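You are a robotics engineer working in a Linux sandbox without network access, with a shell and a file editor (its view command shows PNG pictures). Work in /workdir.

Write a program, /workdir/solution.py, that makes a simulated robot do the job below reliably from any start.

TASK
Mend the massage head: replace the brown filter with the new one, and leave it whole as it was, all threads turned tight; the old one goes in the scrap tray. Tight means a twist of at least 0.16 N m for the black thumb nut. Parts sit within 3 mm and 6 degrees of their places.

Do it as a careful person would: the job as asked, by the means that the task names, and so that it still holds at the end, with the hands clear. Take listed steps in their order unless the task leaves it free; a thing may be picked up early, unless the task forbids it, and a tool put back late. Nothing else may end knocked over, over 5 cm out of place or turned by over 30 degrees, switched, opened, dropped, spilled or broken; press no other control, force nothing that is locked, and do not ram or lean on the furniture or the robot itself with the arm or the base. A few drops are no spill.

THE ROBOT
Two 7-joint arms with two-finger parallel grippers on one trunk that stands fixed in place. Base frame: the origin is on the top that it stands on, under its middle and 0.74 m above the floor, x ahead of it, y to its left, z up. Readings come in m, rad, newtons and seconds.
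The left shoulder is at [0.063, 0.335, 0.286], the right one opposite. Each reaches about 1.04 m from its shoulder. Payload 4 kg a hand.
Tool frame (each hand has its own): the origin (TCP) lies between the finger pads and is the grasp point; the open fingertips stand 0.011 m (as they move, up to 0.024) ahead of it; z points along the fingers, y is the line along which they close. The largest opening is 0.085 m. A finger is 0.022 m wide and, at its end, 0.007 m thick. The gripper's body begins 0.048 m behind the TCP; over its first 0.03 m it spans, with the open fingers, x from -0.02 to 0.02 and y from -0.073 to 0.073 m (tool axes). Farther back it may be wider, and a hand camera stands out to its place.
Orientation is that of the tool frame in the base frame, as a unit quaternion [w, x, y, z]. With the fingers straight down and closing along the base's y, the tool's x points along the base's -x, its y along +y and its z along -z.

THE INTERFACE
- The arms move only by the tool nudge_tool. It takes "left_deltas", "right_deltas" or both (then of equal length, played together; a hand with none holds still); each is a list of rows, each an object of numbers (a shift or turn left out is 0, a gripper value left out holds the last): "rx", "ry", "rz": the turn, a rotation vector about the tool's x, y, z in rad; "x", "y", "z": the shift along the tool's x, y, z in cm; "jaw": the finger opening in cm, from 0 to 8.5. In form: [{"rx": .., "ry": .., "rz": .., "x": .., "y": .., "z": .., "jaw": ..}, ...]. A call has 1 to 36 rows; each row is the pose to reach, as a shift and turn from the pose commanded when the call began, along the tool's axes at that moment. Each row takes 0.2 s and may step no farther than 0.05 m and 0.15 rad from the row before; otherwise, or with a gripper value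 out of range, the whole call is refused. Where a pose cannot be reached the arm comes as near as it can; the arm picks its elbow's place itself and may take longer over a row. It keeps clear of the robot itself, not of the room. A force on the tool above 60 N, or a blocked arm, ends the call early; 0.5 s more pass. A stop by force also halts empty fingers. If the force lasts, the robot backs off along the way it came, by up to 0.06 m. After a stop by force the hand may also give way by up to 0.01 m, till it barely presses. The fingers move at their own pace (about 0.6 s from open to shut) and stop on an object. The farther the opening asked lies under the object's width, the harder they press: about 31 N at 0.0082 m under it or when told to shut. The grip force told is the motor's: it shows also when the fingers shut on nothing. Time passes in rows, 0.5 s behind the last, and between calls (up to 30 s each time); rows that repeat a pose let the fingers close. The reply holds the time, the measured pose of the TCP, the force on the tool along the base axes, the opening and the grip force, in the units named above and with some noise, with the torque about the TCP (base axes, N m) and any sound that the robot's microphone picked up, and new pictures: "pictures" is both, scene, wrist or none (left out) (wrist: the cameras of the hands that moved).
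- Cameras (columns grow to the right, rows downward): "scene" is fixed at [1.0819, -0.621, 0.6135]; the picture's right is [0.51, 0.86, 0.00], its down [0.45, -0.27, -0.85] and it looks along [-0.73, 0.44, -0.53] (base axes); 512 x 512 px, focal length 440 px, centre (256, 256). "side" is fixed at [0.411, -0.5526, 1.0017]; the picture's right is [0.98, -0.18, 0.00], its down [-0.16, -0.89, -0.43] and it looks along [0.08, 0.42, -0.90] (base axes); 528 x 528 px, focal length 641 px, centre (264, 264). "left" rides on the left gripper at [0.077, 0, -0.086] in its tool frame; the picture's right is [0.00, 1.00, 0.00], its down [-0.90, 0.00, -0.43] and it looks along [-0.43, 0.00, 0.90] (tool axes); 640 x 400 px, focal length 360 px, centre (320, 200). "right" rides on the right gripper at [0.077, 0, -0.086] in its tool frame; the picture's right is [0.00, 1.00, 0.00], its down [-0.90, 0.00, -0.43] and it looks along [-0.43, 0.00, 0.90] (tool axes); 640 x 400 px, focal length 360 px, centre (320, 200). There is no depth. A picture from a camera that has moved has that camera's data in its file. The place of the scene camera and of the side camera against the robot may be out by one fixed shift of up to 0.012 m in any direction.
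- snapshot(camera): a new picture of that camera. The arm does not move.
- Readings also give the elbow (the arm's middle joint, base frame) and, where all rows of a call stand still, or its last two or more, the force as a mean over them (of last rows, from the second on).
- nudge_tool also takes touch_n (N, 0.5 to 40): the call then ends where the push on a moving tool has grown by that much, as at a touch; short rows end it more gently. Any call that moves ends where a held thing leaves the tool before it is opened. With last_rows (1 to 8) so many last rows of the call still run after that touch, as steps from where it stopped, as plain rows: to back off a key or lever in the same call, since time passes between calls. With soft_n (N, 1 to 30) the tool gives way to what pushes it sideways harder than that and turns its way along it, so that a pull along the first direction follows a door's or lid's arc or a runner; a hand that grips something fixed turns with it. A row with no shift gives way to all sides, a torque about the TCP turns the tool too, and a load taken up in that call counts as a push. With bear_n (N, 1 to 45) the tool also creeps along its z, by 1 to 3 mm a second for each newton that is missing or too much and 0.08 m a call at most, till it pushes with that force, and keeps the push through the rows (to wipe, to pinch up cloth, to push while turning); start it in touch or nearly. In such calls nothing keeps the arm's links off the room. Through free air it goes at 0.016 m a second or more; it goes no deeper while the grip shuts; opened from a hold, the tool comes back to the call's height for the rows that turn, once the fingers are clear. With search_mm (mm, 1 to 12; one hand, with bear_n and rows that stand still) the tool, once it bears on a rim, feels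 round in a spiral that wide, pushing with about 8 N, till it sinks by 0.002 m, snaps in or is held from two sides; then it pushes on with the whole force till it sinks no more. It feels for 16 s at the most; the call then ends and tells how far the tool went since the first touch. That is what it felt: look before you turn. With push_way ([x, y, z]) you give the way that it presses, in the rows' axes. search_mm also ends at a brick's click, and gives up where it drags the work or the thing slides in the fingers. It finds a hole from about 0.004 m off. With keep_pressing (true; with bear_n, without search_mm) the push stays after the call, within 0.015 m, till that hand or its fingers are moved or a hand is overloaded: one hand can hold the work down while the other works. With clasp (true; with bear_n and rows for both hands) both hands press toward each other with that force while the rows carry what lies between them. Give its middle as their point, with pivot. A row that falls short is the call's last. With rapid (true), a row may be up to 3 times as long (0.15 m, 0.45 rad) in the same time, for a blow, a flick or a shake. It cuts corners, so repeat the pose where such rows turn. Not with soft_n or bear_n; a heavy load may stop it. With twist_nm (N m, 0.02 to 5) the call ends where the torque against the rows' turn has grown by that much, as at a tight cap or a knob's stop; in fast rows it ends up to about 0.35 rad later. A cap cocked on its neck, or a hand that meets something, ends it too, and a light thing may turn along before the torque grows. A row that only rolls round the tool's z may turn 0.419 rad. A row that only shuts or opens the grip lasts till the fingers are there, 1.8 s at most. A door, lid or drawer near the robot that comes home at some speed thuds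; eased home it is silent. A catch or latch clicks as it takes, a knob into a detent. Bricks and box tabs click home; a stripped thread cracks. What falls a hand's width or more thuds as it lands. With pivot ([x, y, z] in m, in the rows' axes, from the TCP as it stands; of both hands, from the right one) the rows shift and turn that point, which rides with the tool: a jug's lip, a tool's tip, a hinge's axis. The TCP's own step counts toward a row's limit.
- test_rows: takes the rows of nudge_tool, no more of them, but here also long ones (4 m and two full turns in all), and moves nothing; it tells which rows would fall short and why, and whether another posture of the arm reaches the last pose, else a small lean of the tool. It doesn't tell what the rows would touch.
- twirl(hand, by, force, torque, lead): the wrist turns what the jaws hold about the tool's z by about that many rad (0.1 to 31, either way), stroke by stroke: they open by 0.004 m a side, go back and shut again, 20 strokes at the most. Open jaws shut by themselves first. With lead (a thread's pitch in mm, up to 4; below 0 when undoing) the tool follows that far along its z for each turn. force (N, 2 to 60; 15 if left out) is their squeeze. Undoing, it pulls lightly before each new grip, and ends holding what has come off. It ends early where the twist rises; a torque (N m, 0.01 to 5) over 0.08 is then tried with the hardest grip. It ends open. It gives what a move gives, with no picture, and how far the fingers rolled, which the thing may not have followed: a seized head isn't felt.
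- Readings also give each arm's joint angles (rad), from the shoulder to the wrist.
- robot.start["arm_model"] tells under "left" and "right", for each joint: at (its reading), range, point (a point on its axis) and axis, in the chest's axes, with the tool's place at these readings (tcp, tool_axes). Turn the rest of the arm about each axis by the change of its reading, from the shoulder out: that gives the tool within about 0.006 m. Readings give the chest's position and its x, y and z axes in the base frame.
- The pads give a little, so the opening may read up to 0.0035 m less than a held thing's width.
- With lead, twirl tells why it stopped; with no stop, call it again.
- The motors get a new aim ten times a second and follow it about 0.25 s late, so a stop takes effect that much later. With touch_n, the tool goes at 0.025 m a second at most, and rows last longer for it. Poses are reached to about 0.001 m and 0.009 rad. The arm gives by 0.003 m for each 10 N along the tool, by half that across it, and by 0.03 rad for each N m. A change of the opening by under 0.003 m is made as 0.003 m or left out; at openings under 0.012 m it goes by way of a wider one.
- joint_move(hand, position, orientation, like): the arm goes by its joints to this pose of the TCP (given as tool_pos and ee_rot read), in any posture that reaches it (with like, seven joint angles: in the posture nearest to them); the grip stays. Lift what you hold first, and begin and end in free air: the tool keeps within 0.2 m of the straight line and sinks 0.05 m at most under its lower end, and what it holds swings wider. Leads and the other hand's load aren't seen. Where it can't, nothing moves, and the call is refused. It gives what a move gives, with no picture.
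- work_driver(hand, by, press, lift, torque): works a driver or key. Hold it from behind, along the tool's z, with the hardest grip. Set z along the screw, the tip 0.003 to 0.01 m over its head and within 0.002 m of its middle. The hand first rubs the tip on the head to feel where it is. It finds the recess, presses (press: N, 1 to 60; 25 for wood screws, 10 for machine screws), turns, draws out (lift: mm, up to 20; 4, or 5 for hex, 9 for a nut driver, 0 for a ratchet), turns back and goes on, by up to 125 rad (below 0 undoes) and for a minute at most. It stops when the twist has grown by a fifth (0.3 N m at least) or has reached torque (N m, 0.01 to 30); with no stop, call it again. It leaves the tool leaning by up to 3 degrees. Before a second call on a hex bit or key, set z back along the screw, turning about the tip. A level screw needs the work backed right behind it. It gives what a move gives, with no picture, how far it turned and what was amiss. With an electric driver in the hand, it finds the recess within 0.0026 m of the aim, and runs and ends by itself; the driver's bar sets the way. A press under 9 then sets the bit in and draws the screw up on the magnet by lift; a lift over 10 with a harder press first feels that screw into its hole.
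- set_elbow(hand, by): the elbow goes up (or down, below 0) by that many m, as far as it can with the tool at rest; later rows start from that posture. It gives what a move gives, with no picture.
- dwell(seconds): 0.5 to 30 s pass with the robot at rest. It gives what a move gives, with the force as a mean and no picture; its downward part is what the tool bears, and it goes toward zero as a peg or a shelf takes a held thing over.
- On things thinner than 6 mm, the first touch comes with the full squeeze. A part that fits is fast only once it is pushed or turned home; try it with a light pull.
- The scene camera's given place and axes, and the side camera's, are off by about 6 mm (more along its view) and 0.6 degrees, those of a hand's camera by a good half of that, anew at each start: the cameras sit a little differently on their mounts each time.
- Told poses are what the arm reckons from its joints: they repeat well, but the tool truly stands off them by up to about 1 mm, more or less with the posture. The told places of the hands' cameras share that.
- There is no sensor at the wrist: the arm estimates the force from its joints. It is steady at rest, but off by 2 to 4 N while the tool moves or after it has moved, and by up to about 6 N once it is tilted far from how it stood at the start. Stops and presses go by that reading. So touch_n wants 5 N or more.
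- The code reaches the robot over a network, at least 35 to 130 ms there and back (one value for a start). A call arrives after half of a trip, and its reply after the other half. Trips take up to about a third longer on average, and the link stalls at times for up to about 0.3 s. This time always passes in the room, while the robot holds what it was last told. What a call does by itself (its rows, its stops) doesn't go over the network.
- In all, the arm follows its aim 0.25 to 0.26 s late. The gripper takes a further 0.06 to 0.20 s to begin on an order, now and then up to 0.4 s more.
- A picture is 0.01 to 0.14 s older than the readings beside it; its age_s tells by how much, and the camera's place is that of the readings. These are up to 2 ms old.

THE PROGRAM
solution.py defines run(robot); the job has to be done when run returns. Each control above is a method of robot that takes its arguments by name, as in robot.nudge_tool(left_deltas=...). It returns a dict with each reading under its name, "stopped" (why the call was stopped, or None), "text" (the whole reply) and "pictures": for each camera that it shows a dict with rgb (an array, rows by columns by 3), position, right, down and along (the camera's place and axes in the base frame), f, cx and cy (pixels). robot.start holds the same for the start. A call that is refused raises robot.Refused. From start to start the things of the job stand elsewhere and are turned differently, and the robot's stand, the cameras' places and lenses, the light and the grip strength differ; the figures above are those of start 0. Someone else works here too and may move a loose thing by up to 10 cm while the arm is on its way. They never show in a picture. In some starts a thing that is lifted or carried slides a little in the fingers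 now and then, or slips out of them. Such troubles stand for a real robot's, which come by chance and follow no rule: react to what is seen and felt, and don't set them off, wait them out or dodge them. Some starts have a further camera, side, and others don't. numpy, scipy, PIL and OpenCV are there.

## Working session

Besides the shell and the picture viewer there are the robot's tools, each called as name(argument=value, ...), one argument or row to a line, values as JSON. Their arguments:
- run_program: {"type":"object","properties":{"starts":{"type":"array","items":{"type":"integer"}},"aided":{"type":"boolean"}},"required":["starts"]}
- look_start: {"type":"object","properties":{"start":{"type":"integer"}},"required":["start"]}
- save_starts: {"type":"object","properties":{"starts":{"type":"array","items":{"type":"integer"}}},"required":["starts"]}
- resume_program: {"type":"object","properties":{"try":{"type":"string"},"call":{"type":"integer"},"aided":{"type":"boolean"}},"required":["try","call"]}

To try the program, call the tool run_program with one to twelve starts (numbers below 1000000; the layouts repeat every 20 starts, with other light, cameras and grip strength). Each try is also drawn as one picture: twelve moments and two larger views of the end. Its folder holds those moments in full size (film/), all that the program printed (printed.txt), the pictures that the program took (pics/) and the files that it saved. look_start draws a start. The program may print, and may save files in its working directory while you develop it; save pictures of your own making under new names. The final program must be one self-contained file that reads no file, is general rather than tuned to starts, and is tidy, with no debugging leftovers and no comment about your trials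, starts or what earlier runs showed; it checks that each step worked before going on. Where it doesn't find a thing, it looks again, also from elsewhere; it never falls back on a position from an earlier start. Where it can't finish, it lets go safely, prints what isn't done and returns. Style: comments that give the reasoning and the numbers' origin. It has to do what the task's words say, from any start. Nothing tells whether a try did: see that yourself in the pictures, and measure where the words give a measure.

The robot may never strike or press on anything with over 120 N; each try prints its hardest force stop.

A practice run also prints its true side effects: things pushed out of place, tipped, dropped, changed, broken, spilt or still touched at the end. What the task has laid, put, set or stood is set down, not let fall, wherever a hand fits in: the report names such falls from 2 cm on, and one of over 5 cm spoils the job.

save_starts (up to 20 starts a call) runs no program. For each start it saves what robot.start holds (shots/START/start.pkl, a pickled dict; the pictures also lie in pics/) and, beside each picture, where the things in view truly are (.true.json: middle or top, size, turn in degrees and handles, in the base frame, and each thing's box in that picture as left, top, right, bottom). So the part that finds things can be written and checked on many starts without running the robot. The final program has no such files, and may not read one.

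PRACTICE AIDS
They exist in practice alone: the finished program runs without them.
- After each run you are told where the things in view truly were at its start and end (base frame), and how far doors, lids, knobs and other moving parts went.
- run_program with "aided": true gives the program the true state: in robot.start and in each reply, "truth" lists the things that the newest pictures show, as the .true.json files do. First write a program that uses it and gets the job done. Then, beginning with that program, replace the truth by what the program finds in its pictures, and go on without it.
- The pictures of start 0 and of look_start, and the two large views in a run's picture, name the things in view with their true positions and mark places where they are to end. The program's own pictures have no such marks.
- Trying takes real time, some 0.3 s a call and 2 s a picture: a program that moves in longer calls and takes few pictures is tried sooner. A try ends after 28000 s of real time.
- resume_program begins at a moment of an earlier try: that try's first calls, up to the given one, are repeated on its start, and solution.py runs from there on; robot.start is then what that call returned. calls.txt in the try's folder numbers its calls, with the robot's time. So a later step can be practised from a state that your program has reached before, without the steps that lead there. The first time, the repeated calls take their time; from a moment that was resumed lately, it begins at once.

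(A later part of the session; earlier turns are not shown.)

```bash
cd /workdir && cat src/70_job.py | head -420
```

```text
# ---------------------------------------------------------------------------------------------
# The job.

GAP = 12 * MM               # by which the jaws open wider than a part; more would meet the walls
STEEP = 0.9                 # rad: leaning farther, the hand would set its camera on the table
PITCH = 1 * MM              # of the M6 studs
THREAD = 6 * MM             # how far a nut travels on its stud
STROKE = 5 * PI / 3         # ten of the nut's twelve flats, and inside the last joint's range
PRESS = 9                   # N on a nut; without it the loose housing turns along
SNUG = 0.1                  # N m: twice what a freely running nut reads at most
TIGHT = 0.22                # N m: what the task asks for, and the error of a reading on top
CLASH = 100                 # the cost of a clash, above that of any lean or detour
TRAY_FLOOR = pose(z=4 * MM)


def hover(tool):
    """The pose at travel height from which the tool goes along its fingers to `tool`."""
    return tool @ pose(z=max(TRAVEL - tool[2, 3], 0.03) / tool[2, 2])


def cheapest(options):
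    return min(options, key=lambda option: option[0])


class Job(Bench):

    # Choosing grips and places.

    def trouble(self, part, T, grip, width, margin=0.):
        """What speaks against that grip on the part at T: a lean, a clash, or the arm's reach."""
        tool = T @ grip
        if tilt_of(tool) > STEEP or not all(self.arm.reaches(there, margin)
                                            for there in (tool, hover(tool))):
            return np.inf
        # A finger from its tip up, in mm: half its width, its thickness, how far on from the TCP.
        slabs = [(11, 7, 23), (8, 13, 13), (20, 19, -15), (15, 32, -19), (20, 48, -48)]
        fingers = MM * np.array([(a * x, side * (b * y + (width + GAP) / 2 / MM), z)
                                 for (x, y, z), side in product(slabs, (-1, 1))
                                 for a, b in product((-1, -0.3, 0.3, 1), (0, 0.3, 0.7, 1))])
        camera = CAMERA[:3, 3] + list(product((-0.02, 0.02), repeat=3))
        points = carried(tool, np.r_[fingers, camera])
        rays = points[:, None] - RAY[:, None] * tool[:3, 2]
        clash = any(shape.hides(carried(inv(place), rays)).any()
                    for shape, place in [(part.shape, T), *self.others(part)])
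        return 10 * tilt_of(tool) + CLASH * clash

    def best_turn(self, part, goal, grip, width, start):
        """Of the poses that equal `goal`, the best to bring the part to from the tool pose `start`."""
        wrist = self.arm.wrist
        return cheapest((self.trouble(part, goal @ twin, grip, width) + 2 * bool(i and part.turns[2])
                         + 0.3 * abs(wrist(goal @ twin @ grip) - wrist(start)), twin)
                        for i, twin in enumerate(part.twins))

    def way_in(self, part, grip, width):
        """(trouble, tool pose) of a grip; where it is cramped, off centre or less deep."""
        options = []
        for z, y in product((0, -5), (0, 4, -4)):
            shifted = grip @ pose(0, y * MM, z * MM)
            cost = self.trouble(part, part.pose, shifted, width) + abs(y) + abs(z)
            options.append((cost, part.pose @ shifted))
            if not CLASH <= cost < np.inf:
                break
        return cheapest(options)

    def best_grip(self, part, goal):
        best = (np.inf,)
        for drawback, grip, width in part.grips(part.pose):
            if drawback < best[0]:
                cost, tool = self.way_in(part, grip, width)
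                cost += drawback + 0.3 * abs(self.arm.wrist(tool))
                if cost < best[0]:      # a grip that fails at the goal can be changed on the way
                    cost += min(CLASH / 2, self.best_turn(part, goal, grip, width, tool)[0])
                best = cheapest([best, (cost, grip, width)])
        if best[0] == np.inf:
            raise Stuck(f'the {part.name} lies where the hand cannot grip it')
        return best[1:]

    def reserve(self, part):
        """Keeps a bare place near the head free for the part: on the board, else on the table."""
        cell, board = 4 * MM, self.board.pose
        points, colours = plan(self.overview, raised(board, BOARD_TOP), 0.45, cell)

        def outside(T, half):
            local = carried(inv(level(T)), points)
            return (np.abs(local[..., :2]) - half[:2]).max(-1)

        def filled(mask, half):
            return cv2.blur(np.float32(mask), tuple(2 * np.ceil(half[::-1] / cell).astype(int) + 1))

        edge = outside(board, BOARD.high)
        bare = colours[..., GROUND] > 0.5
        free = outside(self.housing.pose, np.array([0.011, 0.071])) > 0.012     # its spout
        for other in self.parts:
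            gap = 0.02 if other.holds else 0.012    # a finger must fit in beside a loose part
            if not other.seated and other not in (part, self.board):
                free &= outside(other.pose, other.shape.high) > gap
            if other.spot is not None:
                free &= outside(other.spot, other.shape.high) > gap
        way, options = norm(points - (self.housing.pose @ part.seat)[:3, 3], axis=2), []
        for quarter in (0, 1):
            half = np.roll(part.shape.high[:2], quarter)
            # A long part may jut out over the board's edge a little; from the table's edge,
            # which shows as the end of the wood's colour, every part keeps 5 cm away.
            on_board = filled(edge < 0, 0.6 * half + 0.01) > 0.999
            on_table = (filled(edge > 0, half + 0.018) > 0.999) & (
                filled(bare | (edge < 0.01), half + 0.05) > 0.97)
            usable = (on_board | on_table) & (filled(free, half) > 0.999) & (
                filled(bare, half + 0.01) > 0.93)
            costs = way + 0.08 * on_table + 0.08 * quarter
            yaw = yaw_of(part.pose) + wrap(yaw_of(board) + quarter * PI / 2 - yaw_of(part.pose), PI)
            options += [(cost, *point, yaw) for cost, point in zip(costs[usable], points[usable])]
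        for _, *place in sorted(options):
            T = self.resting(part, pose(*place))
            if self.suits(part, T):
                part.spot = T
                return
        raise Stuck(f'there is no free place for the {part.name}')

    def suits(self, part, T):
        """Whether the part has room at T, and an upright hand has for half of its grips."""
        return self.possible(part, T) and np.mean(
            [self.trouble(part, T, grip, width, 0.01) < 1
             for cost, grip, width in part.grips(T) if cost < 1]) >= 0.5

    # Picking up and setting down.

    def approach(self, tool):
        """Goes over `tool` and, away from the head, quickly down to 3 cm short of it."""
        near_head = apart(tool, self.housing.pose) < 0.12 + 0.08 * (self.held is self.frame)
        self.fly(hover(tool))
        if not near_head:
            self.arm.move(tool @ pose(z=-0.03))

    def dropped(self):
        """Whether the jaws have shut farther than their pads' give of 3.5 mm explains."""
        return self.held and self.arm.read('grip_width') < self.width - 4 * MM

    def feel(self, goal):
        """Creeps toward the goal until it touches something."""
        self.arm.play(self.arm.path([goal], 4 * MM)[:36], touch_n=6)
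        if self.dropped():
            raise Setback(f'the {self.held.name} slipped out')

    def settle(self, goal, enough):
        """Feels its way to the goal. A stop above `enough` may be noise, so it must repeat."""
        for _ in range(4):
            before = self.arm.tool[2, 3]
            self.feel(goal)
            if self.arm.tool[2, 3] < enough or before - self.arm.tool[2, 3] < 1.5 * MM:
                break
        return self.arm.tool[2, 3] < enough

    def close_on(self, part, tool, width):
        self.approach(tool)
        if self.settle(tool, tool[2, 3] + 2.5 * MM):
            self.arm.jaws(0)
            if abs(self.arm.read('grip_width') - width) < 3.5 * MM:
                return
        (self.housing if part.seated else part).sure = False
        self.let_go(width)
        raise Setback(f'the fingers missed the {part.name}')

    def let_go(self, width):
        self.arm.jaws(max(width, self.arm.read('grip_width') - GAP) + GAP)
        if self.held:
            self.note(self.held, self.arm.tool @ inv(self.grip))
        self.held = None
        self.arm.move(self.arm.aim @ pose(z=-0.01), hover(self.arm.aim), step=0.02)

    def lift(self, part, grip, width):
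        """Raises the gripped part, slowly for the 2 cm in which it may still be guided."""
        arm, start, force = self.arm, self.arm.aim, self.arm.read('force')[2]
        # The pads have centred the part between them; along them it stays where it was.
        x, _, z = (inv(part.pose @ grip) @ arm.tool @ pose(z=TIP))[:3, 3]
        arm.move(raised(start, 6 * MM), step=3 * MM)
        # A part that drags the head along pulls with 8 N; a free one reads 3 N at most.
        if force - arm.read('force')[2] > 5.5:
            arm.move(start, step=3 * MM)
            raise Setback(f'the {part.name} does not come free')
        self.held, self.grip, self.width = part, grip @ pose(x, 0, z - TIP), width
        part.seated = self.slid = False
        arm.move(raised(start, 0.02), step=5 * MM)
        # A part that lay aslant hangs lower until the hand has turned it level.
        sag = 2 * np.abs(part.pose[2, :2]) @ part.shape.high[:2]
        arm.move(at_height(start, hover(start)[2, 3] + sag), step=0.02)

    def take(self, part, goal):
        """Picks the part up so that it can be brought to the goal."""
        if self.held is part:
            return
        anchor = self.housing if part.seated else part
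        self.find(anchor)
        grip, width = self.best_grip(part, goal)
        self.fly(hover(part.pose @ grip), width + GAP)
        self.confirm(self.picture(), anchor)
        self.close_on(part, self.way_in(part, grip, width)[1], width)
        self.lift(part, grip, width)

    def carry(self, goal):
        """Brings the held part over the goal and sees there how it sits in the fingers.

        Returns that view and the part's turn against the goal.
        """
        part, arm = self.held, self.arm
        cost, twin = self.best_turn(part, goal, self.grip, self.width, arm.aim)
        if cost == np.inf:
            raise Stuck(f'the hand cannot bring the {part.name} to its place')
        self.fly(hover(goal @ twin @ self.grip))
        if self.dropped():
            raise Setback(f'the {part.name} slipped out')
        view, pads = self.picture(), arm.tool @ pose(z=TIP - 6 * MM)
        play = (0, 0.5 * MM, 0, 0, 0, 0.005 * part.turns[2])    # what the pads themselves allow
        T, share = self.fit(view, part, part.pose, (MM, 0, 0, 0, 0, 0), play, pads)
        self.slid |= norm((T - part.pose)[:3, 3]) > 2 * MM or share <= SURE
        # It can slide and swing between the pads; so free a fit gains 0.1 even if it has not.
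        other, more = self.fit(view, part, part.pose, (0.03, 0, 0.01, 0, 0.3, 0), play, pads)
        ends = part.shape.low, part.shape.high
        if more > max(SURE, share + 0.15) and norm(carried(other - T, ends)) > 3 * MM:
            T, share, self.slid = other, more, True
        if share > SURE:
            part.pose, self.grip = T, inv(T) @ arm.tool
        return view, twin

    def lower(self, goal, entry=0.):
        """Sets the held part down at the goal; tells whether it got all the way."""
        arm, trim, tool = self.arm, np.eye(4), goal @ self.grip
        self.approach(tool)
        # Friction in the joints leaves the tool up to 1 mm off, about all the play that the parts
        # have. So stop twice on the way down and correct for what is read there.
        for height in (entry + 9 * MM, entry + 3 * MM) if entry else ():
            self.feel(trim @ raised(tool, height))
            now = arm.tool @ inv(self.grip)
            trim = (pose(*goal[:2, 3], 0, yaw_of(goal)) @ inv(pose(*now[:2, 3], 0, yaw_of(now)))
                    @ trim)
        enough = tool[2, 3] + (2.5 if entry else 5) * MM
        if self.settle(trim @ raised(tool, -8 * MM), enough) or not entry:
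            return arm.tool[2, 3] < enough
        arm.play([arm.aim] * 3, bear_n=PRESS, search_mm=4)
        return arm.tool[2, 3] < enough

    def park(self, part):
        """Lays the part aside."""
        self.find(self.housing if part.seated else part)
        if part.spot is None or not self.suits(part, part.spot):
            self.reserve(part)
        self.take(part, part.spot)
        if tilt_of(self.grip) > STEEP:
            self.turn_over(part)
            raise Setback(f'the {part.name} had tumbled and needs a new grip')
        _, twin = self.carry(part.spot)
        if not self.lower(part.spot @ twin) and not self.slid:
            self.reserve(part)
            raise Setback(f'something lies where the {part.name} was to go')
        self.let_go(self.width)
        self.note(part, self.resting(part, part.pose))
        self.confirm(self.picture(), part)

    def turn_over(self, part):
        """Sets the held part down at its spot, as nearly upright as the hand can turn it."""
        arm, options = self.arm, []
        for heading, lean in product(np.arange(0, 2 * PI, PI / 6), (0, 0.85, -0.85)):
            T = pose(yaw=heading) @ DOWN @ turn(y=lean) @ inv(self.grip)
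            points = carried(T, part.shape.creases[:, 0])
            T[:3, 3] += part.spot[:3, 3] - [*points.mean(0)[:2], points[:, 2].min() + part.ride]
            swing = abs(arm.wrist(T @ self.grip) - arm.wrist(arm.aim))
            # For the next grip the hand will need as much room on the opposite side.
            opposite = part.spot @ pose(yaw=PI) @ inv(part.spot) @ T
            now, then = (self.trouble(part, at, self.grip, self.width) for at in (T, opposite))
            options.append((now + min(then, 20) + swing - 60 * T[2, 2], T))
        self.lower(cheapest(options)[1])
        self.let_go(self.width)
        part.sure = False

    def scrap(self, part):
        """Lays the part in the middle of the tray."""
        tray = self.tray
        self.find(tray)
        self.take(part, tray.pose @ TRAY_FLOOR)
        if tilt_of(self.grip) > STEEP:
            self.park(part)
        view, twin = self.carry(tray.pose @ TRAY_FLOOR)
        self.confirm(view, tray)
        if not self.lower(tray.pose @ TRAY_FLOOR @ twin) and not self.slid:
            tray.sure = False
            raise Setback(f'the {part.name} does not reach the floor of the tray')
        self.let_go(self.width)
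        self.note(part, at_height(level(part.pose), (tray.pose @ TRAY_FLOOR)[2, 3]))
        self.check_place(part, tray, TRAY_FLOOR, 0.02)

    def seat(self, part):
        """Puts the part in its place in the housing; a nut sinks to where its thread begins."""
        seat = raised(part.seat, THREAD * (part in self.nuts))
        for last in (False, False, True):
            self.find(self.housing)
            self.take(part, self.housing.pose @ seat)
            upright = tilt_of(self.grip) < 0.1 and self.width == part.holds[0][1]
            if last or upright and not self.slid:
                view, twin = self.carry(self.housing.pose @ seat)
                if last or not self.slid:
                    break
            self.park(part)             # to grip it afresh, upright and in its middle
        self.confirm(view, self.housing)
        if not self.lower(self.housing.pose @ seat @ twin, part.entry):
            self.slid = True
            raise Setback(f'the {part.name} does not go in')
        self.let_go(self.width)
        self.note(part, self.housing.pose @ seat @ twin)
        self.check_place(part, self.housing, seat, 3 * MM)
        part.seated = True

    def check_place(self, part, base, place, tolerance):
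        """Sees that the part lies at its place on the base."""
        view = self.picture()
        self.confirm(view, base)
        self.confirm(view, part, 4 * MM)
        if apart(part.pose, base.pose @ place) > tolerance:
            part.sure = False
            raise Setback(f'the {part.name} lies askew')

    # The nuts.

    def on_nut(self, nut, wrist):
        """The tool's pose on a seated nut with the last joint at that angle."""
        return (pose(*nut.pose[:3, 3], self.arm.bearing(nut.pose) + wrist) @ nut.holds[0][0]
                @ DOWN @ pose(z=-TIP))

    def grip_nut(self, nut, wrist):
        self.find(self.housing)
        self.fly(hover(self.on_nut(nut, wrist)), KNOB + GAP)
        view = self.picture()
        self.confirm(view, self.housing)
        nut.seated = nut.sure = self.fit(view, nut, nut.pose, nut.spans(4 * MM, 0))[1] > SURE
        if not nut.seated:
            raise Setback('the thumb nut is not on its stud')
        self.close_on(nut, self.on_nut(nut, wrist), KNOB)

    def regrip_nut(self, nut, wrist, opening):
        """Opens, turns back to that angle of the wrist and shuts again."""
        arm, goal = self.arm, self.on_nut(nut, wrist)
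        poses = [arm.aim, *arm.rolled(goal, 0.25), goal]
        stopped = arm.play(poses, {0: KNOB + GAP, len(poses) - 1: opening})
        if stopped or abs(arm.read('grip_width') - KNOB) > 3.5 * MM:
            raise Setback(stopped or 'the fingers lost the thumb nut')

    def lift_of(self, nut):
        return nut.pose[2, 3] - (self.housing.pose @ nut.seat)[2, 3]

    def spin(self, nut, sense):
        """One quick stroke on a loose nut, up (1) or down (-1) along its thread."""
        # A light grip lets the pads slide, so that the stroke doesn't drag the housing about.
        self.regrip_nut(nut, -sense * STROKE / 2, KNOB - 4.5 * MM)
        rise = sense * PITCH * STROKE / (2 * PI)
        nut.pose = raised(nut.pose, rise)
        stopped = self.arm.play(self.arm.rolled(self.on_nut(nut, sense * STROKE / 2), 0.25, rise))
        if stopped:
            raise Setback(stopped)

    def wrench(self, angle, step, **options):
        """Turns the gripped nut slowly, clockwise above 0, and presses the housing down by it."""
        return self.arm.play(self.arm.rolled(self.arm.aim @ pose(yaw=angle), step),
                             bear_n=PRESS, **options)

    def twist_let_go(self):
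        """Opens the jaws and returns the clockwise twist that they held, in N m.

        The arm's torque reading is off after any move but steady at rest, so its change counts.
        """
        arm, held = self.arm, self.arm.read('moment')[2]
        arm.jaws(KNOB + GAP)
        twist = held - arm.read('moment')[2]
        # Only in free air does it show how deep the press has left the commanded pose.
        arm.move(raised(arm.aim, 7 * MM))
        arm.aim = at_height(arm.aim, arm.tool[2, 3])
        return twist

    def unscrew(self, nut):
        """Turns the nut off its stud and lays it aside."""
        if nut.seated:
            self.grip_nut(nut, -STROKE / 2)
            self.wrench(-0.6, 0.08)     # its clamping ends within 0.3 rad
            if self.twist_let_go() < -SNUG:
                raise Setback('the thumb nut has not come loose')
            self.spin(nut, 1)
            while self.lift_of(nut) < THREAD - PITCH / 2:
                self.spin(nut, 1)
            nut.pose = raised(self.housing.pose @ nut.seat, THREAD)
            self.regrip_nut(nut, -STROKE / 2, 0)
            self.arm.play(self.arm.rolled(self.on_nut(nut, 0), 0.25))
            self.lift(nut, inv(nut.pose) @ self.on_nut(nut, 0), KNOB)
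        self.park(nut)

    def screw_on(self, nut):
        """Sets the nut on its stud, runs it down and turns it until it holds the twist wanted."""
        if not nut.seated:
            self.seat(nut)
        self.grip_nut(nut, STROKE / 2)
        while self.lift_of(nut) > 1.7 * PITCH:      # no quick stroke may reach the frame
            self.spin(nut, -1)
        nut.pose, wrist, twists = self.housing.pose @ nut.seat, -PI, [0]
        while min(twists[-2:]) < TIGHT:             # twice in a row, so that it is no fluke
            if len(twists) > 24:
                raise Setback('the thumb nut does not get tight')
            wrist = wrist if wrist > (-1 if twists[-1] < SNUG else -2.4) else 1.7
            self.regrip_nut(nut, wrist, 0)
            # A stop by twist comes late and lets the arm relax, so it only finds the seat.
            # From there each 0.1 rad adds about 0.05 N m.
            if twists[-1] >= SNUG or self.wrench(wrist + 1.7, 0.1, twist_nm=0.24):
                self.wrench(0.1, 0.04)
            wrist = self.arm.wrist(self.arm.tool)
            # Fingers that have slid down onto the frame feel its friction as well.
            rubbing = self.arm.tool[2, 3] < self.on_nut(nut, 0)[2, 3] - 4 * MM
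            twists.append(min(self.twist_let_go(), SNUG if rubbing else np.inf))
        self.let_go(KNOB)
        # Seen aslant, a nut that stood 3 mm too high would seem 2 mm off its stud.
        self.check_place(nut, self.housing, nut.seat, 2 * MM)

    # The whole of it.

    def prepare(self):
        self.survey()
```

```bash
cd /workdir && sed -n 418,500p src/70_job.py && cat src/60_bench.py
```

```text
    def prepare(self):
        self.survey()
        for part in (self.frame, *self.rollers, *self.nuts):    # the largest has the first choice
            self.reserve(part)

    def inspect(self):
        """A last look at the old filter in the tray and at all that shows of the head."""
        if not self.old.sure:
            self.scrap(self.old)
        self.find(self.tray)
        self.look_at(self.tray.pose, CLOSE)
        self.check_place(self.old, self.tray, TRAY_FLOOR, 0.02)
        self.find(self.housing)
        self.look_at(self.frame.pose, CLOSE)
        for part in (self.frame, *self.rollers, *self.nuts):
            self.check_place(part, self.housing, part.seat, 3 * MM)

    def steps(self):
        """Rows of: what the step does in words, its method and that method's arguments."""
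        nuts, rollers = list(enumerate(self.nuts, 1)), list(enumerate(self.rollers, 1))
        return [('find the things', self.prepare),
                *((f'unscrew nut {k}', self.unscrew, nut) for k, nut in nuts),
                ('take off the frame', self.park, self.frame),
                *((f'take out roller {k}', self.park, roller) for k, roller in rollers),
                ('lay the brown filter in the tray', self.scrap, self.old),
                ('put in the new filter', self.seat, self.new),
                *((f'put back roller {k}', self.seat, roller) for k, roller in rollers),
                ('put back the frame', self.seat, self.frame),
                *((f'screw nut {k} on tight', self.screw_on, nut) for k, nut in nuts),
                ('check the result', self.inspect)]

    def recover(self):
        """Gets the hand clear after a setback, and notes a part that it has lost."""
        arm = self.arm
        if self.dropped():
            self.held.pose, self.held.sure, self.held = arm.tool @ inv(self.grip), False, None
        if not self.held and arm.read('grasp_force') > 5:
            arm.jaws(arm.read('grip_width') + GAP)
        if arm.aim[2, 3] < TRAVEL - 5 * MM:
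            arm.play(arm.path([at_height(arm.aim, TRAVEL)], 0.01))

    def attempt(self, step, *arguments):
        for _ in range(8):
            try:
                return step(*arguments)
            except (Setback, self.robot.Refused) as setback:
                reason = str(setback).rstrip('.')
                print(f'Setback: {reason}.')
                self.recover()
        raise Stuck(reason)

    def withdraw(self):
        """Sets down what the hand still holds, at its spot or else right below, and lifts it clear."""
        arm, errors = self.arm, (Stuck, Setback, self.robot.Refused)
        with suppress(*errors):
            if self.held:
                self.park(self.held)
        with suppress(*errors):
            self.recover()
            if self.held:
                arm.move(at_height(arm.aim, TRAVEL))
                self.settle(at_height(arm.aim, TIP), TIP + 2 * MM)
                self.let_go(self.width)
            arm.move(at_height(arm.aim, 0.3))


def run(robot):
    job = Job(robot)
    steps = job.steps()
    try:
        job.choose_arm()
        while steps:
            job.attempt(*steps[0][1:])
            steps.pop(0)
        print('Done: the new filter is in, both nuts are tight and the old filter is in the tray.')
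    except (Stuck, robot.Refused) as reason:
        print(f'Stopped: {reason}. Not done: {", ".join(step[0] for step in steps)}.')
    finally:
        if job.arm:
            job.withdraw()

# ---------------------------------------------------------------------------------------------
# What is where, kept up to date with the working hand's camera.

BOARD_TOP = 8 * MM
TRAVEL = 0.135              # TCP height at which a held part passes 1 cm over the whole head
CLOSE = 0.19                # the camera's height over a thing for a close look: 0.6 mm a pixel
SURE, CERTAIN = 0.55, 0.78  # shares of matching edges: the least for a true pose, the most for a false
CAMERA = pose(0.077, 0, -0.086)     # in the tool frame, from the robot's description
REST = {'left': 0.2, 'right': -1.0}     # bearings at which an idle arm is out of the other's way


class Bench:
    def __init__(self, robot):
        self.robot = robot
        self.arm = None
        self.mount = np.eye(4)
        # The part in the hand, the tool's pose on it, and its width between the pads.
        self.held = self.grip = self.width = None
        self.slid = False               # whether that part may have shifted in the fingers
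        self.overview = []
        self.board = Part('board', BOARD, [(BLUE, 520, 220)], BOARD_TOP)
        self.housing = Part('massage head', HOUSING, [(PLAIN, 164, 90)], 45 * MM)
        self.tray = Part('scrap tray', TRAY, [(PLAIN, 106, 82)], 20 * MM)
        self.nuts = [make_nut(x) for x in (-70, 70)]
        self.frame = make_frame()
        self.rollers = [make_roller(x) for x in (-24, 24)]
        self.old = make_filter('brown filter', BROWN, True)
        self.new = make_filter('new filter', PLAIN, False)
        self.parts = [self.board, self.housing, self.tray, *self.nuts, self.frame, *self.rollers,
                      self.old, self.new]
        for part in self.parts:
            part.pose, part.sure = part.seat if part.seated else np.eye(4), part.seated

    def group(self, part):
        """The part and what moves with it."""
        return [part] + [p for p in self.parts if p.seated and part is self.housing]

    def bodies(self, part, T):
        return moved(T @ inv(part.pose), [p.body for p in self.group(part)])

    def others(self, part):
        return [p.body for p in self.parts if p not in self.group(part)
                and p.sure and (self.housing.sure or not p.seated)]

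    def note(self, part, T):
        for member, (_, place) in zip(self.group(part), self.bodies(part, T)):
            member.pose = place
        part.sure = True

    def resting(self, part, T):
        """T made level and brought down onto the board or the table."""
        over_board = (np.abs((inv(self.board.pose) @ T)[:2, 3]) < BOARD.high[:2]).all()
        return pose(*T[:2, 3], BOARD_TOP * over_board + part.ride, yaw_of(T))

    def possible(self, part, T):
        """Whether the part can be at T: not where its like is, in another thing or in the table."""
        bulk = carried(T, part.shape.bulk)
        return (bulk[:, 2] > -2 * MM).all() and all(
            shape.holds(carried(inv(place), bulk)).sum() <= 0.03 * len(bulk)
            and (shape is not part.shape or apart(T, place) > 0.015)
            for shape, place in self.others(part) if shape is not BOARD)

    # Looking.

    def picture(self):
        arm = self.arm
        view = View(self.robot.snapshot(camera=arm.hand)['pictures'][arm.hand], self.mount)
        view.mask_fingers(arm.tool, arm.read('grip_width'))
        if self.held:
            self.held.pose = arm.tool @ inv(self.grip)
        return view

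    def fly(self, T, opening=None):
        """Goes up, across and down to T; with a part so slowly that it would land upright."""
        arm = self.arm
        arm.move(at_height(arm.aim, max(arm.aim[2, 3], TRAVEL)), at_height(T, max(T[2, 3], TRAVEL)),
                 T, opening=opening, step=0.02 if self.held else 0.04)

    def viewpoint(self, target, height, heading):
        """The tool pose from which the camera, aslant by 25 degrees, has the target mid-picture."""
        T = pose(*target[:3, 3], heading) @ pose(0.42 * height, 0, height) @ DOWN @ inv(CAMERA)
        return at_height(T, max(T[2, 3], TRAVEL))

    def look_at(self, target, height, earlier=()):
        """A picture from as near that viewpoint as the arm gets, and away from earlier views."""
        arm, options = self.arm, []
        for wrist in np.linspace(-2.4, 2.4, 13):
            ideal = self.viewpoint(target, height, arm.bearing(target) + wrist)
            for x, y in product(np.linspace(-0.24, 0.24, 13), repeat=2):
                T = ideal @ pose(x, y)
                effort = abs(arm.wrist(T) - arm.wrist(arm.aim)) + 0.5 * abs(arm.wrist(T))
                repeats = sum(apart(T @ CAMERA, view.camera) < 0.1 for view in earlier)
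                options.append((np.hypot(x, y) + 0.015 * effort + repeats, T))
        options.sort(key=lambda option: option[0])
        T = next((T for _, T in options if arm.reaches(T, 0.015)), None)
        if T is None:
            raise Setback('there is no view of that place within reach')
        self.fly(T, None if self.held else 0.085)
        return self.picture()

    def fit(self, view, part, T, spans, fine_spans=0, about=None):
        """The part's best pose within the spans of T, and the share of edges that confirm it."""
        about = level(T) if about is None else about
        others = self.others(part)
        rough = sweep(view, self.bodies(part, T), others, about, spans)
        fine, share, _ = refine([view], self.bodies(part, rough @ T), others, rough @ about,
                                np.add(spans, fine_spans))
        return fine @ rough @ T, share

    def confirm(self, view, part, shift=8 * MM, yaw=0.06):
        """Corrects the pose of a part that should be about where it was."""
        T, share = self.fit(view, part, part.pose, part.spans(shift, yaw))
        # Edges still match after a slide along them, so a fair match must have no better rival.
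        for spans in ((0.05, MM), (MM, 0.05)) if SURE < share < CERTAIN else ():
            rival, more = self.fit(view, part, T, (*spans, 0, 0, 0, 0), part.spans(MM, 0.03))
            if more > share + 0.05 and apart(rival, T) > 4 * MM and self.possible(part, rival):
                share = 0
        part.sure = share > SURE
        if not part.sure:
            raise Setback(f'the {part.name} is not where it was expected')
        self.note(part, T)

    def detect(self, views, part, middle, reach):
        """The pose, if any, at which wide views show the part lying flat: by colour, then edges."""
        top = pose(*middle[:2, 3], BOARD_TOP + part.ride + part.face)
        found, best = [], 0.8 * SURE    # a hint is enough, as a close look follows
        for view in views:
            for T in lookalikes([view], part.pattern, top, reach):
                if best < CERTAIN and self.in_sight(view, part, self.resting(part, T)):
                    T, share = self.fit(view, part, self.resting(part, T), part.spans(0.016, 0.15),
                                        part.spans(0, 0, 5 * MM))
                    flat = self.resting(part, T)
                    if (share > best and abs(flat[2, 3] - T[2, 3]) < 0.015
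                            and self.in_sight(view, part, flat) and self.possible(part, flat)):
                        found, best = [flat], share
        return found

    def in_sight(self, view, part, T):
        """Whether enough of the part would show to judge by; a free one shows 40 to 80 %."""
        points, _ = view.edges([(part.shape, T)], self.others(part))
        return len(points) > 0.3 * len(part.shape.creases)

    def recognise(self, views, part, middle, reach):
        """The best (share of edges, pose) in close views for a part that may lie in any way."""
        others, best = self.others(part), (0, middle)
        guesses = [self.fit(view, part, middle, part.spans(0.012, 0.1))[0] for view in views]
        if part.paints:
            taken = [carried(T, shape.middle) for shape, T in others if shape is part.shape]
            guesses += hunt(views, part.shape, part.paints, middle, reach, taken)
        for T in guesses:
            motion, share, _ = refine(views, self.bodies(part, T), others, T,
                                      part.spans(4 * MM, 0.1, 4 * MM, 0.1))
            T = part.squared(motion @ T)
            if (share > best[0] and self.possible(part, T)
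                    and sum(self.in_sight(view, part, T) for view in views) > 1
                    and (not part.paints or self.painted(views, part, T))):
                best = share, T
        return best

    def painted(self, views, part, T):
        """Whether the thing at T has the part's main colour; only that tells the filters apart."""
        bulk = part.shape.bulk[part.shape.solids[0].holds(part.shape.bulk)]
        shares = np.max([sample(view.colours, view.project(carried(T, bulk))).mean(0)
                         for view in views], 0)
        # Grey walls may hide more than half of it, but nothing brown stands in the way.
        return shares[part.paints[0]] > 0.3 and (part is self.old or shares[BROWN] < 0.15)

    def examine(self, part, middle, reach):
        """Looks for the part round `middle` from two sides, or from more while in doubt."""
        views, share = [self.look_at(middle, CLOSE)], 0
        while share < CERTAIN and len(views) < 3 + (share > SURE):
            views.append(self.look_at(middle, CLOSE, views))
            share, T = self.recognise(views, part, middle, reach)
            middle = T if share > SURE else middle
        flat = self.resting(part, T)
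        if share > SURE and np.abs(carried(T - flat, part.shape.creases[:, 0])).max() < 3 * MM:
            self.note(part, flat)
        elif share > (SURE + CERTAIN) / 2:  # among so many free poses a false one matches better
            self.note(part, T)
        return part.sure

    def leads(self, part):
        """Yields (pose, reach) of places worth a close look, as more and wider views show them."""
        last, views = self.resting(part, part.pose), []
        for height, reach in ((0.3, 0.16), (0.3, 0.25), (0.4, 0.4), (0.4, 0.5)):
            views.append(self.look_at(last, height, views))
            yield from product(self.detect(views[-1:], part, last, reach), [0.02])
            if len(views) == 1:         # it may have tumbled, or fallen onto or into something
                yield raised(last, 0.03), 0.1
        yield from product(self.detect(self.scan(), part, self.board.pose, 0.45), [0.02])
        for T in lookalikes(views + self.overview, part.pattern, raised(last, part.face), 0.5):
            if self.possible(part, self.resting(part, T)):
                yield self.resting(part, T), 0.04
        if part.holds:
            yield from ((raised(base.pose, 0.02), 0.08) for base in (self.housing, self.tray))

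    def find(self, part):
        """Makes sure of a part's pose."""
        if not (part.sure or any(self.examine(part, *lead) for lead in self.leads(part))):
            raise Stuck(f'the {part.name} cannot be found')

    # Getting to know the bench.

    def scan(self):
        """Three overlapping pictures along the board."""
        self.overview = [self.look_at(self.board.pose @ pose(x), 0.35) for x in (0, 0.18, -0.18)]
        return self.overview

    def choose_arm(self):
        """Finds the board, gives the work to the arm that suits it and parks the other."""
        arms = [Arm(self.robot, hand) for hand in REST]
        cameras = self.robot.start['pictures']
        views = [View(picture) for picture in cameras.values()]
        for bearings in (None, (0.2, -1.0), (-0.6, -0.4), (0.4, 0.4)):
            if bearings:                # not in sight yet: clear the view and look round
                for arm, bearing in zip(arms, bearings):
                    arm.rise(bearing, 0.)
                views = [View(self.robot.snapshot(camera=name)['pictures'][name])
                         for name in cameras]
            found = lookalikes(views, self.board.pattern, pose(0.4, 0, BOARD_TOP), 0.75)
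            if found:
                break
        else:
            raise Stuck('the board cannot be found')
        self.board.pose = at_height(found[0], 0)
        # An upright hand works from 0.25 to 0.7 m from its shoulder; the middle suits it best.
        self.arm, idle = sorted(arms, key=lambda arm: abs(apart(arm.shoulder, found[0]) - 0.45))
        idle.rise(REST[idle.hand], np.clip(idle.wrist(idle.aim), -2.4, 2.4))
        self.arm.rise(self.arm.bearing(found[0]), 0.)

    def survey(self):
        """Finds the things on the board."""
        board, head = self.board, self.housing
        found = self.detect(self.scan(), head, board.pose, 0.3)
        while not found:
            if len(self.overview) > 5:
                raise Stuck('the massage head cannot be found')
            self.overview.append(self.look_at(board.pose, 0.4, self.overview))
            found = self.detect(self.overview[-1:], head, board.pose, 0.4)
        self.note(head, *found)
        self.calibrate()
        for view in self.overview:
            view.camera = view.told @ self.mount
        found = lookalikes(self.overview, board.pattern, raised(board.pose, BOARD_TOP), 0.45)
        T, spans = at_height([*found, board.pose][0], 0), board.spans(0.02, 0.06)
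        for view in self.overview:
            T = self.fit(view, board, T, spans)[0]
        self.note(board, refine(self.overview, [(BOARD, T)], [], T, spans)[0] @ T)
        for part in (self.tray, self.new):
            part.pose, part.sure = board.pose, False
            for T in self.detect(self.overview, part, board.pose, 0.4):
                self.note(part, T)
            self.find(part)
        self.new.sure = False           # it may lie aslant over the board's edge

    def calibrate(self):
        """Learns how the hand camera truly sits, from four views of the head all round it."""
        head, views, places = self.housing, [], []
        for wrist, aside in ((-PI / 2, 0), (0, 0.05), (0, -0.05), (PI / 2, 0)):
            heading = self.arm.bearing(head.pose) + wrist
            self.fly(self.viewpoint(self.frame.pose, 0.17, heading) @ pose(y=aside))
            views.append(self.picture())
            places.append(self.fit(views[-1], head, head.pose, head.spans(0.014, 0.02, 5 * MM))[0])
        # A camera shifted by d on its mount shows the head shifted by -d along the camera's axes.
        A = np.vstack([np.c_[np.eye(3, 2), -view.camera[:3, :3]] for view in views])
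        b = np.concatenate([raised(T, -BOARD_TOP)[:3, 3] for T in places])
        x, y, *shift = np.linalg.lstsq(A, b, rcond=None)[0]
        for view in views:
            view.camera = view.camera @ pose(*shift)
        T = pose(x, y, BOARD_TOP, yaw_of(places[0]))
        motion, share, rest = refine(views, self.bodies(head, T), [], T, head.spans(5 * MM, 0.05),
                                     [3 * MM] * 3 + [0.006] * 3)
        if share < SURE:
            raise Setback('the views of the massage head disagree')
        self.mount = self.mount @ pose(*shift) @ rest
        self.note(head, motion @ T)
```

```bash
cd /workdir && cat src/20_shapes.py src/40_parts.py src/dev.py src/inject.py
```

```text
# ---------------------------------------------------------------------------------------------
# The parts as boxes and rods. Sizes are given in mm, as measured in rectified pictures.

SPACING = 2 * MM            # between sample points on an edge: about 5 px in a close view
OVERCUT = 1e-6              # so that rounding leaves no skin over a cut that ends flush


class Box:
    def __init__(self, length, width, bottom, top, x=0, y=0, cut=False):
        self.middle = np.array([x, y, (bottom + top) / 2]) * MM
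        self.half = np.array([length, width, top - bottom]) / 2 * MM + OVERCUT * cut
        self.cut = cut

    def holds(self, points):
        return (np.abs(points - self.middle) < self.half).all(-1)

    def creases(self):
        """Rows of: a point on an edge, its tangent, the normals of the two faces."""
        for k in range(3):
            along, a, b = np.roll(np.eye(3), -k, 0)
            count = int(2 * self.half[k] / SPACING)
            for u, v in ((a, b), (a, -b), (-a, b), (-a, -b)):
                for s in (2 * np.arange(count) + 1) / max(count, 1) - 1:
                    yield self.middle + self.half * (u + v + s * along), along, u, v

    def limbs(self, eye):
        return ()


class Rod:
    """A cylinder from `start` to `end` along z or, if level, along y at that height.

    Rounded ends show their edge `blunt` inside the mantle.
    """

    def __init__(self, diameter, start, end, x=0, level=None, blunt=0, cut=False):
        middle = (start + end) / 2 * MM
        self.place = (pose(x * MM, 0, middle) if level is None
                      else pose(x * MM, middle, level * MM) @ turn(x=PI / 2))
        self.mantle, self.radius = diameter / 2 * MM, (diameter / 2 - blunt) * MM
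        self.half, self.cut = (end - start) / 2 * MM + OVERCUT * cut, cut

    def holds(self, points):
        x, y, z = np.moveaxis(carried(inv(self.place), points), -1, 0)
        return (np.abs(z) < self.half) & (x * x + y * y < self.radius ** 2)

    def _radial(self, angle):
        return self.place[:3, :2] @ [np.cos(angle), np.sin(angle)]

    def creases(self):
        axis, middle = self.place[:3, 2:].T
        for angle in np.arange(0, 2 * PI, 0.7 * SPACING / self.radius):
            out = self._radial(angle)
            for end in (axis, -axis):
                yield middle + self.radius * out + self.half * end, np.cross(axis, out), out, end

    def limbs(self, eye):
        """Like creases, for the two lines along which the mantle turns away from the eye."""
        axis, middle = self.place[:3, 2:].T
        x, y, _ = carried(inv(self.place), eye)
        if self.cut or np.hypot(x, y) <= self.mantle:
            return
        for side in (1, -1):
            out = self._radial(np.arctan2(y, x) + side * np.arccos(self.mantle / np.hypot(x, y)))
            for s in np.arange(SPACING / 2 - self.half, self.half, 0.7 * SPACING):
                yield middle + self.mantle * out + s * axis, axis, out, out


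class Shape:
    """Solids added or cut away in their order."""

    def __init__(self, *solids):
        self.solids = solids
        rows = np.array([row for solid in solids for row in solid.creases()])
        # Of four probes round a true edge one or three lie in the material; two mean a flat face.
        probes = [self.holds(rows[:, 0] + 0.2 * MM * (a * rows[:, 2] + b * rows[:, 3]))
                  for a in (1, -1) for b in (1, -1)]
        self.creases = rows[np.sum(probes, 0) % 2 == 1]
        self.low, self.high = self.creases[:, 0].min(0), self.creases[:, 0].max(0)
        self.middle = (self.low + self.high) / 2
        # Points in the material, 1.5 mm inside its bounds so that mere contact is no overlap.
        cloud = self.middle + (self.high - self.low - 3 * MM) * np.random.default_rng(0).uniform(
            -0.5, 0.5, (2000, 3))
        self.bulk = cloud[self.holds(cloud)]

    def holds(self, points):
        inside = np.zeros(points.shape[:-1], bool)
        for solid in self.solids:
            inside[solid.holds(points)] = not solid.cut
        return inside

    def hides(self, rays):
        """Which rays (rows of points) pass through the material."""
        near = ((rays > self.low) & (rays < self.high)).all(-1)
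        near[near] = self.holds(rays[near])
        return near.any(-1)

    def edges(self, eye):
        limbs = np.reshape([row for solid in self.solids for row in solid.limbs(eye)], (-1, 4, 3))
        rows = np.concatenate([self.creases, limbs])
        return rows[:, 0], rows[:, 1]


# Each origin lies in the middle of the underside, the roller's on its axle.
BOARD = Shape(Box(519, 219, 7.5, 8))                                # its blue top
HOUSING = Shape(
    Box(163, 90, 0, 52), Box(116, 74, 8, 52, cut=True),
    *(Box(9.5, 8, 42.5, 52, x, y, cut=True) for x in (-24, 24) for y in (-41, 41)),  # axle slots
    Box(81.4, 53, 8, 15), Box(75.4, 47, 8, 15, cut=True),           # rim round the filter
    *(Rod(5.8, 52, 69.4, x) for x in (-70, 70)))                    # studs
FRAME = Shape(
    Box(164, 90, 0, 5), Box(116.4, 74.4, 0, 5, cut=True),
    *(Box(79, 7.5, 5, 17.5, y=y) for y in (-41, 41)),               # rails
    *(Rod(8, 0, 5, x, cut=True) for x in (-70, 70)))
NUT = Shape(Rod(25.6, 8, 20), Rod(16, 0, 8), Rod(6.4, 0, 20, cut=True))
ROLLER = Shape(Rod(28, -34.3, 34.3, level=0, blunt=0.7),
               Rod(7.7, 34.3, 44.2, level=0), Rod(7.7, -44.2, -34.3, level=0))
FILTER = Shape(Box(72, 43.7, 0, 7.1), Box(11.7, 27.3, 7.1, 21.6))
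# Of the mirroring tray only the rim and the floor show dependable edges.
TRAY = Shape(Box(107, 83, 22, 23.5), Box(104.5, 79.5, 22, 23.5, cut=True), Box(96.5, 71, 3, 4))

# ---------------------------------------------------------------------------------------------
# The things on the bench: how they look, where they sit and how they are gripped.

KNOB = 26 * MM              # a thumb nut across its flats
PAD = 11 * MM               # half a finger's width
LEANS = np.radians([0, 10, -10, 20, -20, 30, -30, 45, -45])


@dataclass(eq=False)
class Part:
    name: str
    shape: Shape
    pattern: list               # its colours from above, see `lookalikes`
    face: float                 # the height of that pattern over its origin
    paints: tuple = ()          # its colours from any side, see `hunt`
    turns: tuple = (1, 1, 1)    # its axes about which a turn can be seen
    holds: tuple = ()           # (pose of the fingertips on it, its width there), best first
    seat: np.ndarray = None     # its place in the housing
    entry: float = 0.           # how far above that place it starts to be guided
    ride: float = 0.            # the height of its origin over what it lies on
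    pose: np.ndarray = None
    spot: np.ndarray = None     # the place kept free for laying it aside
    seated: bool = False
    sure: bool = False          # whether `pose` is good to a few mm, or only where to search

    @property
    def body(self):
        return self.shape, self.pose

    @property
    def twins(self):
        """The turns about its upright axis that leave it as it is."""
        return [pose(yaw=yaw) for yaw in np.arange(0, 2 * PI, PI if self.turns[2] else PI / 6)]

    def spans(self, shift, yaw, rise=0., tilt=0.):
        return np.r_[shift, shift, rise, np.multiply(self.turns, (tilt, tilt, yaw))]

    def squared(self, T):
        """T turned about the axis of a round part, so that jaws along its x or y close level."""
        x, y, z = T[2, :3]
        return T @ turn(0, np.arctan2(x, z) * (1 - self.turns[1]),
                        np.arctan2(y, x) * (1 - self.turns[2]))

    def grips(self, T):
        """Yields (drawback, tool pose on the part, width) for the part at T."""
        ground = carried(T, self.shape.creases[:, 0])[:, 2].min()
        for (place, width), flip in product(self.holds, (pose(), pose(yaw=PI))):
            plumb = np.arctan2(*(T @ place @ flip)[2, [0, 2]])
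            for lean in sorted({0, *wrap(LEANS - plumb).round(6)}, key=abs):
                # A leaning finger ends in its lower corner, which has to stay off the ground.
                corner = PAD * (abs(np.sin(lean)) + abs(np.cos(lean)))
                pads = T @ place @ flip @ pose(z=corner) @ DOWN @ turn(y=lean)
                lowest = ground + 3 * MM + PAD * (abs(pads[2, 0]) + abs(pads[2, 2]))
                grip = inv(T) @ at_height(pads, max(pads[2, 3], lowest)) @ pose(z=PAD - TIP)
                yield 12 * tilt_of(grip) + 250 * abs(width - self.holds[0][1]), grip, width


def hold(height, width, y=0., yaw=0.):
    return pose(0, y * MM, height * MM, yaw), width * MM


def make_nut(x):
    # The fingertips stay 6 mm over the frame, so the pads cover the whole knob. A nut that has
    # fallen into a gap on its side is taken by its ends.
    flats = [hold(6, KNOB / MM, yaw=k * PI / 6) for k in range(6)]
    ends = pose(0, 3 * MM, 10 * MM) @ turn(x=PI / 2), 20 * MM
    return Part('thumb nut', NUT, [(PLAIN, 24, 24)], 14 * MM, (BLACK,), turns=(1, 1, 0),
                holds=(*flats, ends), seat=pose(x * MM, 0, 57 * MM), entry=7 * MM, seated=True)


def make_frame():
    return Part('frame', FRAME, [(PLAIN, 164, 90), (GROUND, 116, 70)], 5 * MM, (PLAIN,),
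                holds=(hold(6, 8, y=41), hold(6, 8, y=-41)),
                seat=pose(z=52 * MM), entry=18 * MM, seated=True)


def make_roller(x):
    # The fingertips pass the widest line by 8 mm and stay 6 mm over what the roller lies on.
    return Part('roller', ROLLER, [(GREEN, 28, 68)], 0, (GREEN,), turns=(1, 0, 1),
                holds=(hold(-8, 28, yaw=PI / 2),), ride=14 * MM,
                seat=pose(x * MM, 0, 46.5 * MM), entry=10 * MM, seated=True)


def make_filter(name, colour, seated):
    # By its tab, 3 mm over the pleats: across it, or end to end where the arm needs that.
    # By its sides only if it has landed upside down.
    return Part(name, FILTER, [(colour, 72, 44), (BLUE, 11, 26)], 12 * MM, (colour, BLUE),
                holds=(hold(11, 12, yaw=PI / 2), hold(11, 28), hold(-4, 44)),
                seat=pose(z=8 * MM), entry=7 * MM, seated=seated)



# ---------------------------------------------------------------- development wrapper (not in the final file)
import pickle as _pk, builtins as _b, time as _time, traceback as _tb
_inner = run
_log = None
def log(*a):
    _b.print(*a, file=_log); _log.flush()
def print(*a):
    log('PRINT', *a); _b.print(*a)
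_B=[]
def _world(): return _B and dict(mount=_B[0].mount,grip=_B[0].grip,held=_B[0].held and _B[0].parts.index(_B[0].held),parts=[(p.name,p.pose,p.seated,p.sure) for p in _B[0].parts])
class _Spy:
    def __init__(s, r):
        s._r = r; s.start = r.start; s.Refused = r.Refused; s.n = 0; s.last = r.start; s.seen = set()
        if 'arm_model' not in s.start: s.start = dict(s.start, arm_model=_MODEL)
        _pk.dump(s.start, open('c000.pkl', 'wb'))
    def __getattr__(s, name):
        def call(**kw):
            try: r = getattr(s._r, name)(**kw)
            except s.Refused as e:
                log('REFUSED', name, e); raise
            s.n += 1
            h = kw.get('hand') or kw.get('camera') or ('left' if 'left_deltas' in kw else 'right')
            if h not in ('left', 'right'): h = 'right'
            if 'clock' in r: s.last = r
            if r.get('pictures'): _pk.dump({**s.last, **r, 'world': _world()}, open(f'c{s.n:03d}.pkl', 'wb'))
            ex = [l[:150] for l in r['text'].split('\n') if not l.startswith(('left_', 'right_', 'chest', 'clock', 'left joints', 'right joints', 'stops so'))]
            o = {k: (len(v) if isinstance(v, list) else v) for k, v in kw.items() if k not in('hand','camera','position','orientation','like')}
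            if name=='snapshot': log(s.n,'snap',kw['camera'])
            elif h+'_tool_pos' in r:
                log(s.n, r['clock'], name[:5], *o.values(), 'p', r[h+'_tool_pos'], 'F', r[h+'_force'], 'Mz', r[h+'_moment'][2], 'w', r[h+'_grip_width'], r[h+'_grasp_force'], 'J', [round(v,2) for v in r[h+'_joint angles']], *ex)
            else: log(s.n,name,*ex)
            for t in r.get('truth') or []:
                if 'centre' in t:
                    key = (t['name'], tuple(t['centre']), t.get('yaw'), t.get('tilt'))
                    if key not in s.seen: s.seen.add(key); log('      T', *key)
            return r
        return call
def run(robot):
    global _log
    _log = open('log.txt', 'w')
    np.set_printoptions(precision=4, suppress=True, linewidth=200)
    t=_time.process_time(); w=_time.time()
    try: _inner(_Spy(robot))
    except Exception:
        log(_tb.format_exc()); raise
    log('cpu',_time.process_time()-t,'wall',_time.time()-w)
def _P(T): return np.r_[T[:3,3]*1000,np.degrees([yaw_of(T),np.arccos(min(1,abs(T[2,2])))])].round(1)
def _hook():
    init=Bench.__init__
    def i(self,r): init(self,r); _B.append(self)
    Bench.__init__=i
    fit=Bench.fit
    def f(self,view,part,T,*a,**k):
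        t=_time.process_time(); R,s=fit(self,view,part,T,*a,**k)
        log('   FIT',part.name,_P(R),round(s,2),'moved',_P(inv(T)@R),'cpu',round(_time.process_time()-t,2)); return R,s
    Bench.fit=f
    def wrapm(C,name):
        g=getattr(C,name)
        def f(self,*a,**k):
            log('>>',name,*[x.name for x in a if isinstance(x,Part)])
            r=g(self,*a,**k)
            if name=='examine': log('<<',name,r,_P(a[0].pose),round(a[0].pose[2,2],2))
            if name=='detect': log('<<',name,*map(_P,r))
            if name=='recognise': log('<<',name,round(r[0],2),_P(r[1]))
            if name=='calibrate': log('<< mount',self.mount[:3,3]*1000,np.degrees(rotvec_of(self.mount)),_P(self.housing.pose))
            if name=='reserve': log('<< spot',_P(a[0].spot))
            if name in('twist_let_go','lower'): log('<<',name,r)
            if name=='carry': log('<< slid',self.slid)
            return r
        setattr(C,name,f)
    for n in('examine','detect','calibrate','recognise'): wrapm(Bench,n)
    if 'Job' in globals():
        for n in('take','park','seat','unscrew','screw_on','inspect','withdraw','turn_over','scrap','reserve','twist_let_go','lower','carry'):
            if hasattr(Job,n): wrapm(Job,n)
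if 'Bench' in globals(): _hook()
_MODEL = {'left': {'at': [0.54245, 0.66672, -0.58224, 0.81455, 0.35116, 1.73276, 2.18149], 'range': [[-3.05433, 3.05433], [-2.19911, 2.19911], [-3.05433, 3.05433], [0.03491, 2.53073], [-3.05433, 3.05433], [-2.04204, 2.04204], [-3.05433, 3.05433]], 'point': [[0.06, 0.33, -0.1283], [0.0628, 0.3346, 0.0], [0.1775, 0.2729, 0.1654], [0.2838, 0.2026, 0.3328], [0.3967, 0.031, 0.3691], [0.4565, -0.0547, 0.3864], [0.4564, -0.0552, 0.219]], 'axis': [[0.0, 0.0, -1.0], [0.5162, 0.8565, 0.0], [0.5297, -0.3193, 0.7858], [0.8013, 0.4923, -0.3401], [0.5659, -0.8081, 0.1635], [0.8192, 0.5735, -0.0008], [0.0006, -0.0023, -1.0]], 'slides': [False, False, False, False, False, False, False], 'tcp': [0.4565, -0.0555, 0.0769], 'tool_axes': [[-1.0, -0.0001, -0.0006], [-0.0001, 1.0, -0.0023], [0.0006, -0.0023, -1.0]]}, 'right': {'at': [-0.2604, 0.4393, 0.53093, 1.35752, -0.21974, 1.40359, -2.35567], 'range': [[-3.05433, 3.05433], [-2.19911, 2.19911], [-3.05433, 3.05433], [0.03491, 2.53073], [-3.05433, 3.05433], [-2.04204, 2.04204], [-3.05433, 3.05433]], 'point': [[0.06, -0.33, -0.1283], [0.0586, -0.3352, 0.0], [0.1434, -0.3644, 0.1904], [0.2341, -0.3829, 0.3795], [0.3836, -0.5237, 0.3433], [0.4575, -0.5975, 0.3256], [0.4575, -0.5974, 0.1582]], 'axis': [[0.0, 0.0, 1.0], [0.2574, 0.9663, 0.0], [-0.4109, 0.1095, -0.9051], [0.6648, 0.7153, -0.2153], [-0.6966, 0.6977, 0.1669], [0.7076, 0.7066, -0.0005], [0.0007, -0.0001, 1.0]], 'slides': [False, False, False, False, False, False, False], 'tcp': [0.4574, -0.5974, 0.0161], 'tool_axes': [[-1.0, 0.0001, 0.0007], [0.0001, 1.0, 0.0001], [-0.0007, 0.0001, -1.0]]}}

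def _inject():
    play=Arm.play; lift=Job.lift; S=dict(n=None,done=set(),rng=None)
    def l(self,part,*a):
        if S['rng'] is None: S['rng']=np.random.default_rng(int(abs(self.mount[0,3])*1e7)+_SEED)
        key=self.parts.index(part),part.seated
        S['n']=None
        if key[0] in _DROPS and key not in S['done'] and key!=(8,False) and (part.seated or self.new.seated or part is self.new):
            S['done'].add(key); S['n']=S['rng'].integers(4,44)
        return lift(self,part,*a)
    def p(self,poses,openings=None,**o):
        J=_B[0]
        if J.held and S['n'] is not None and not openings:
            if S['n']<len(poses)+3:
                k=int(np.clip(S['n'],1,len(poses))); S['n']=None
                play(self,poses[:k],{max(0,k-2):J.width+.008}); play(self,[self.aim]*3)
                log('PRINT injected drop',J.held.name,_P(inv(J.housing.pose)@self.tool@inv(J.grip)))
                self.jaws(0); return 'injected'
            S['n']-=len(poses)+3
        return play(self,poses,openings,**o)
    Arm.play=p; Job.lift=l
    globals()['print']=lambda *a:log('PRINT',*a)
    if _SHORT: steps=Job.steps; Job.steps=lambda self:steps(self)[:-3]
_inject()
```

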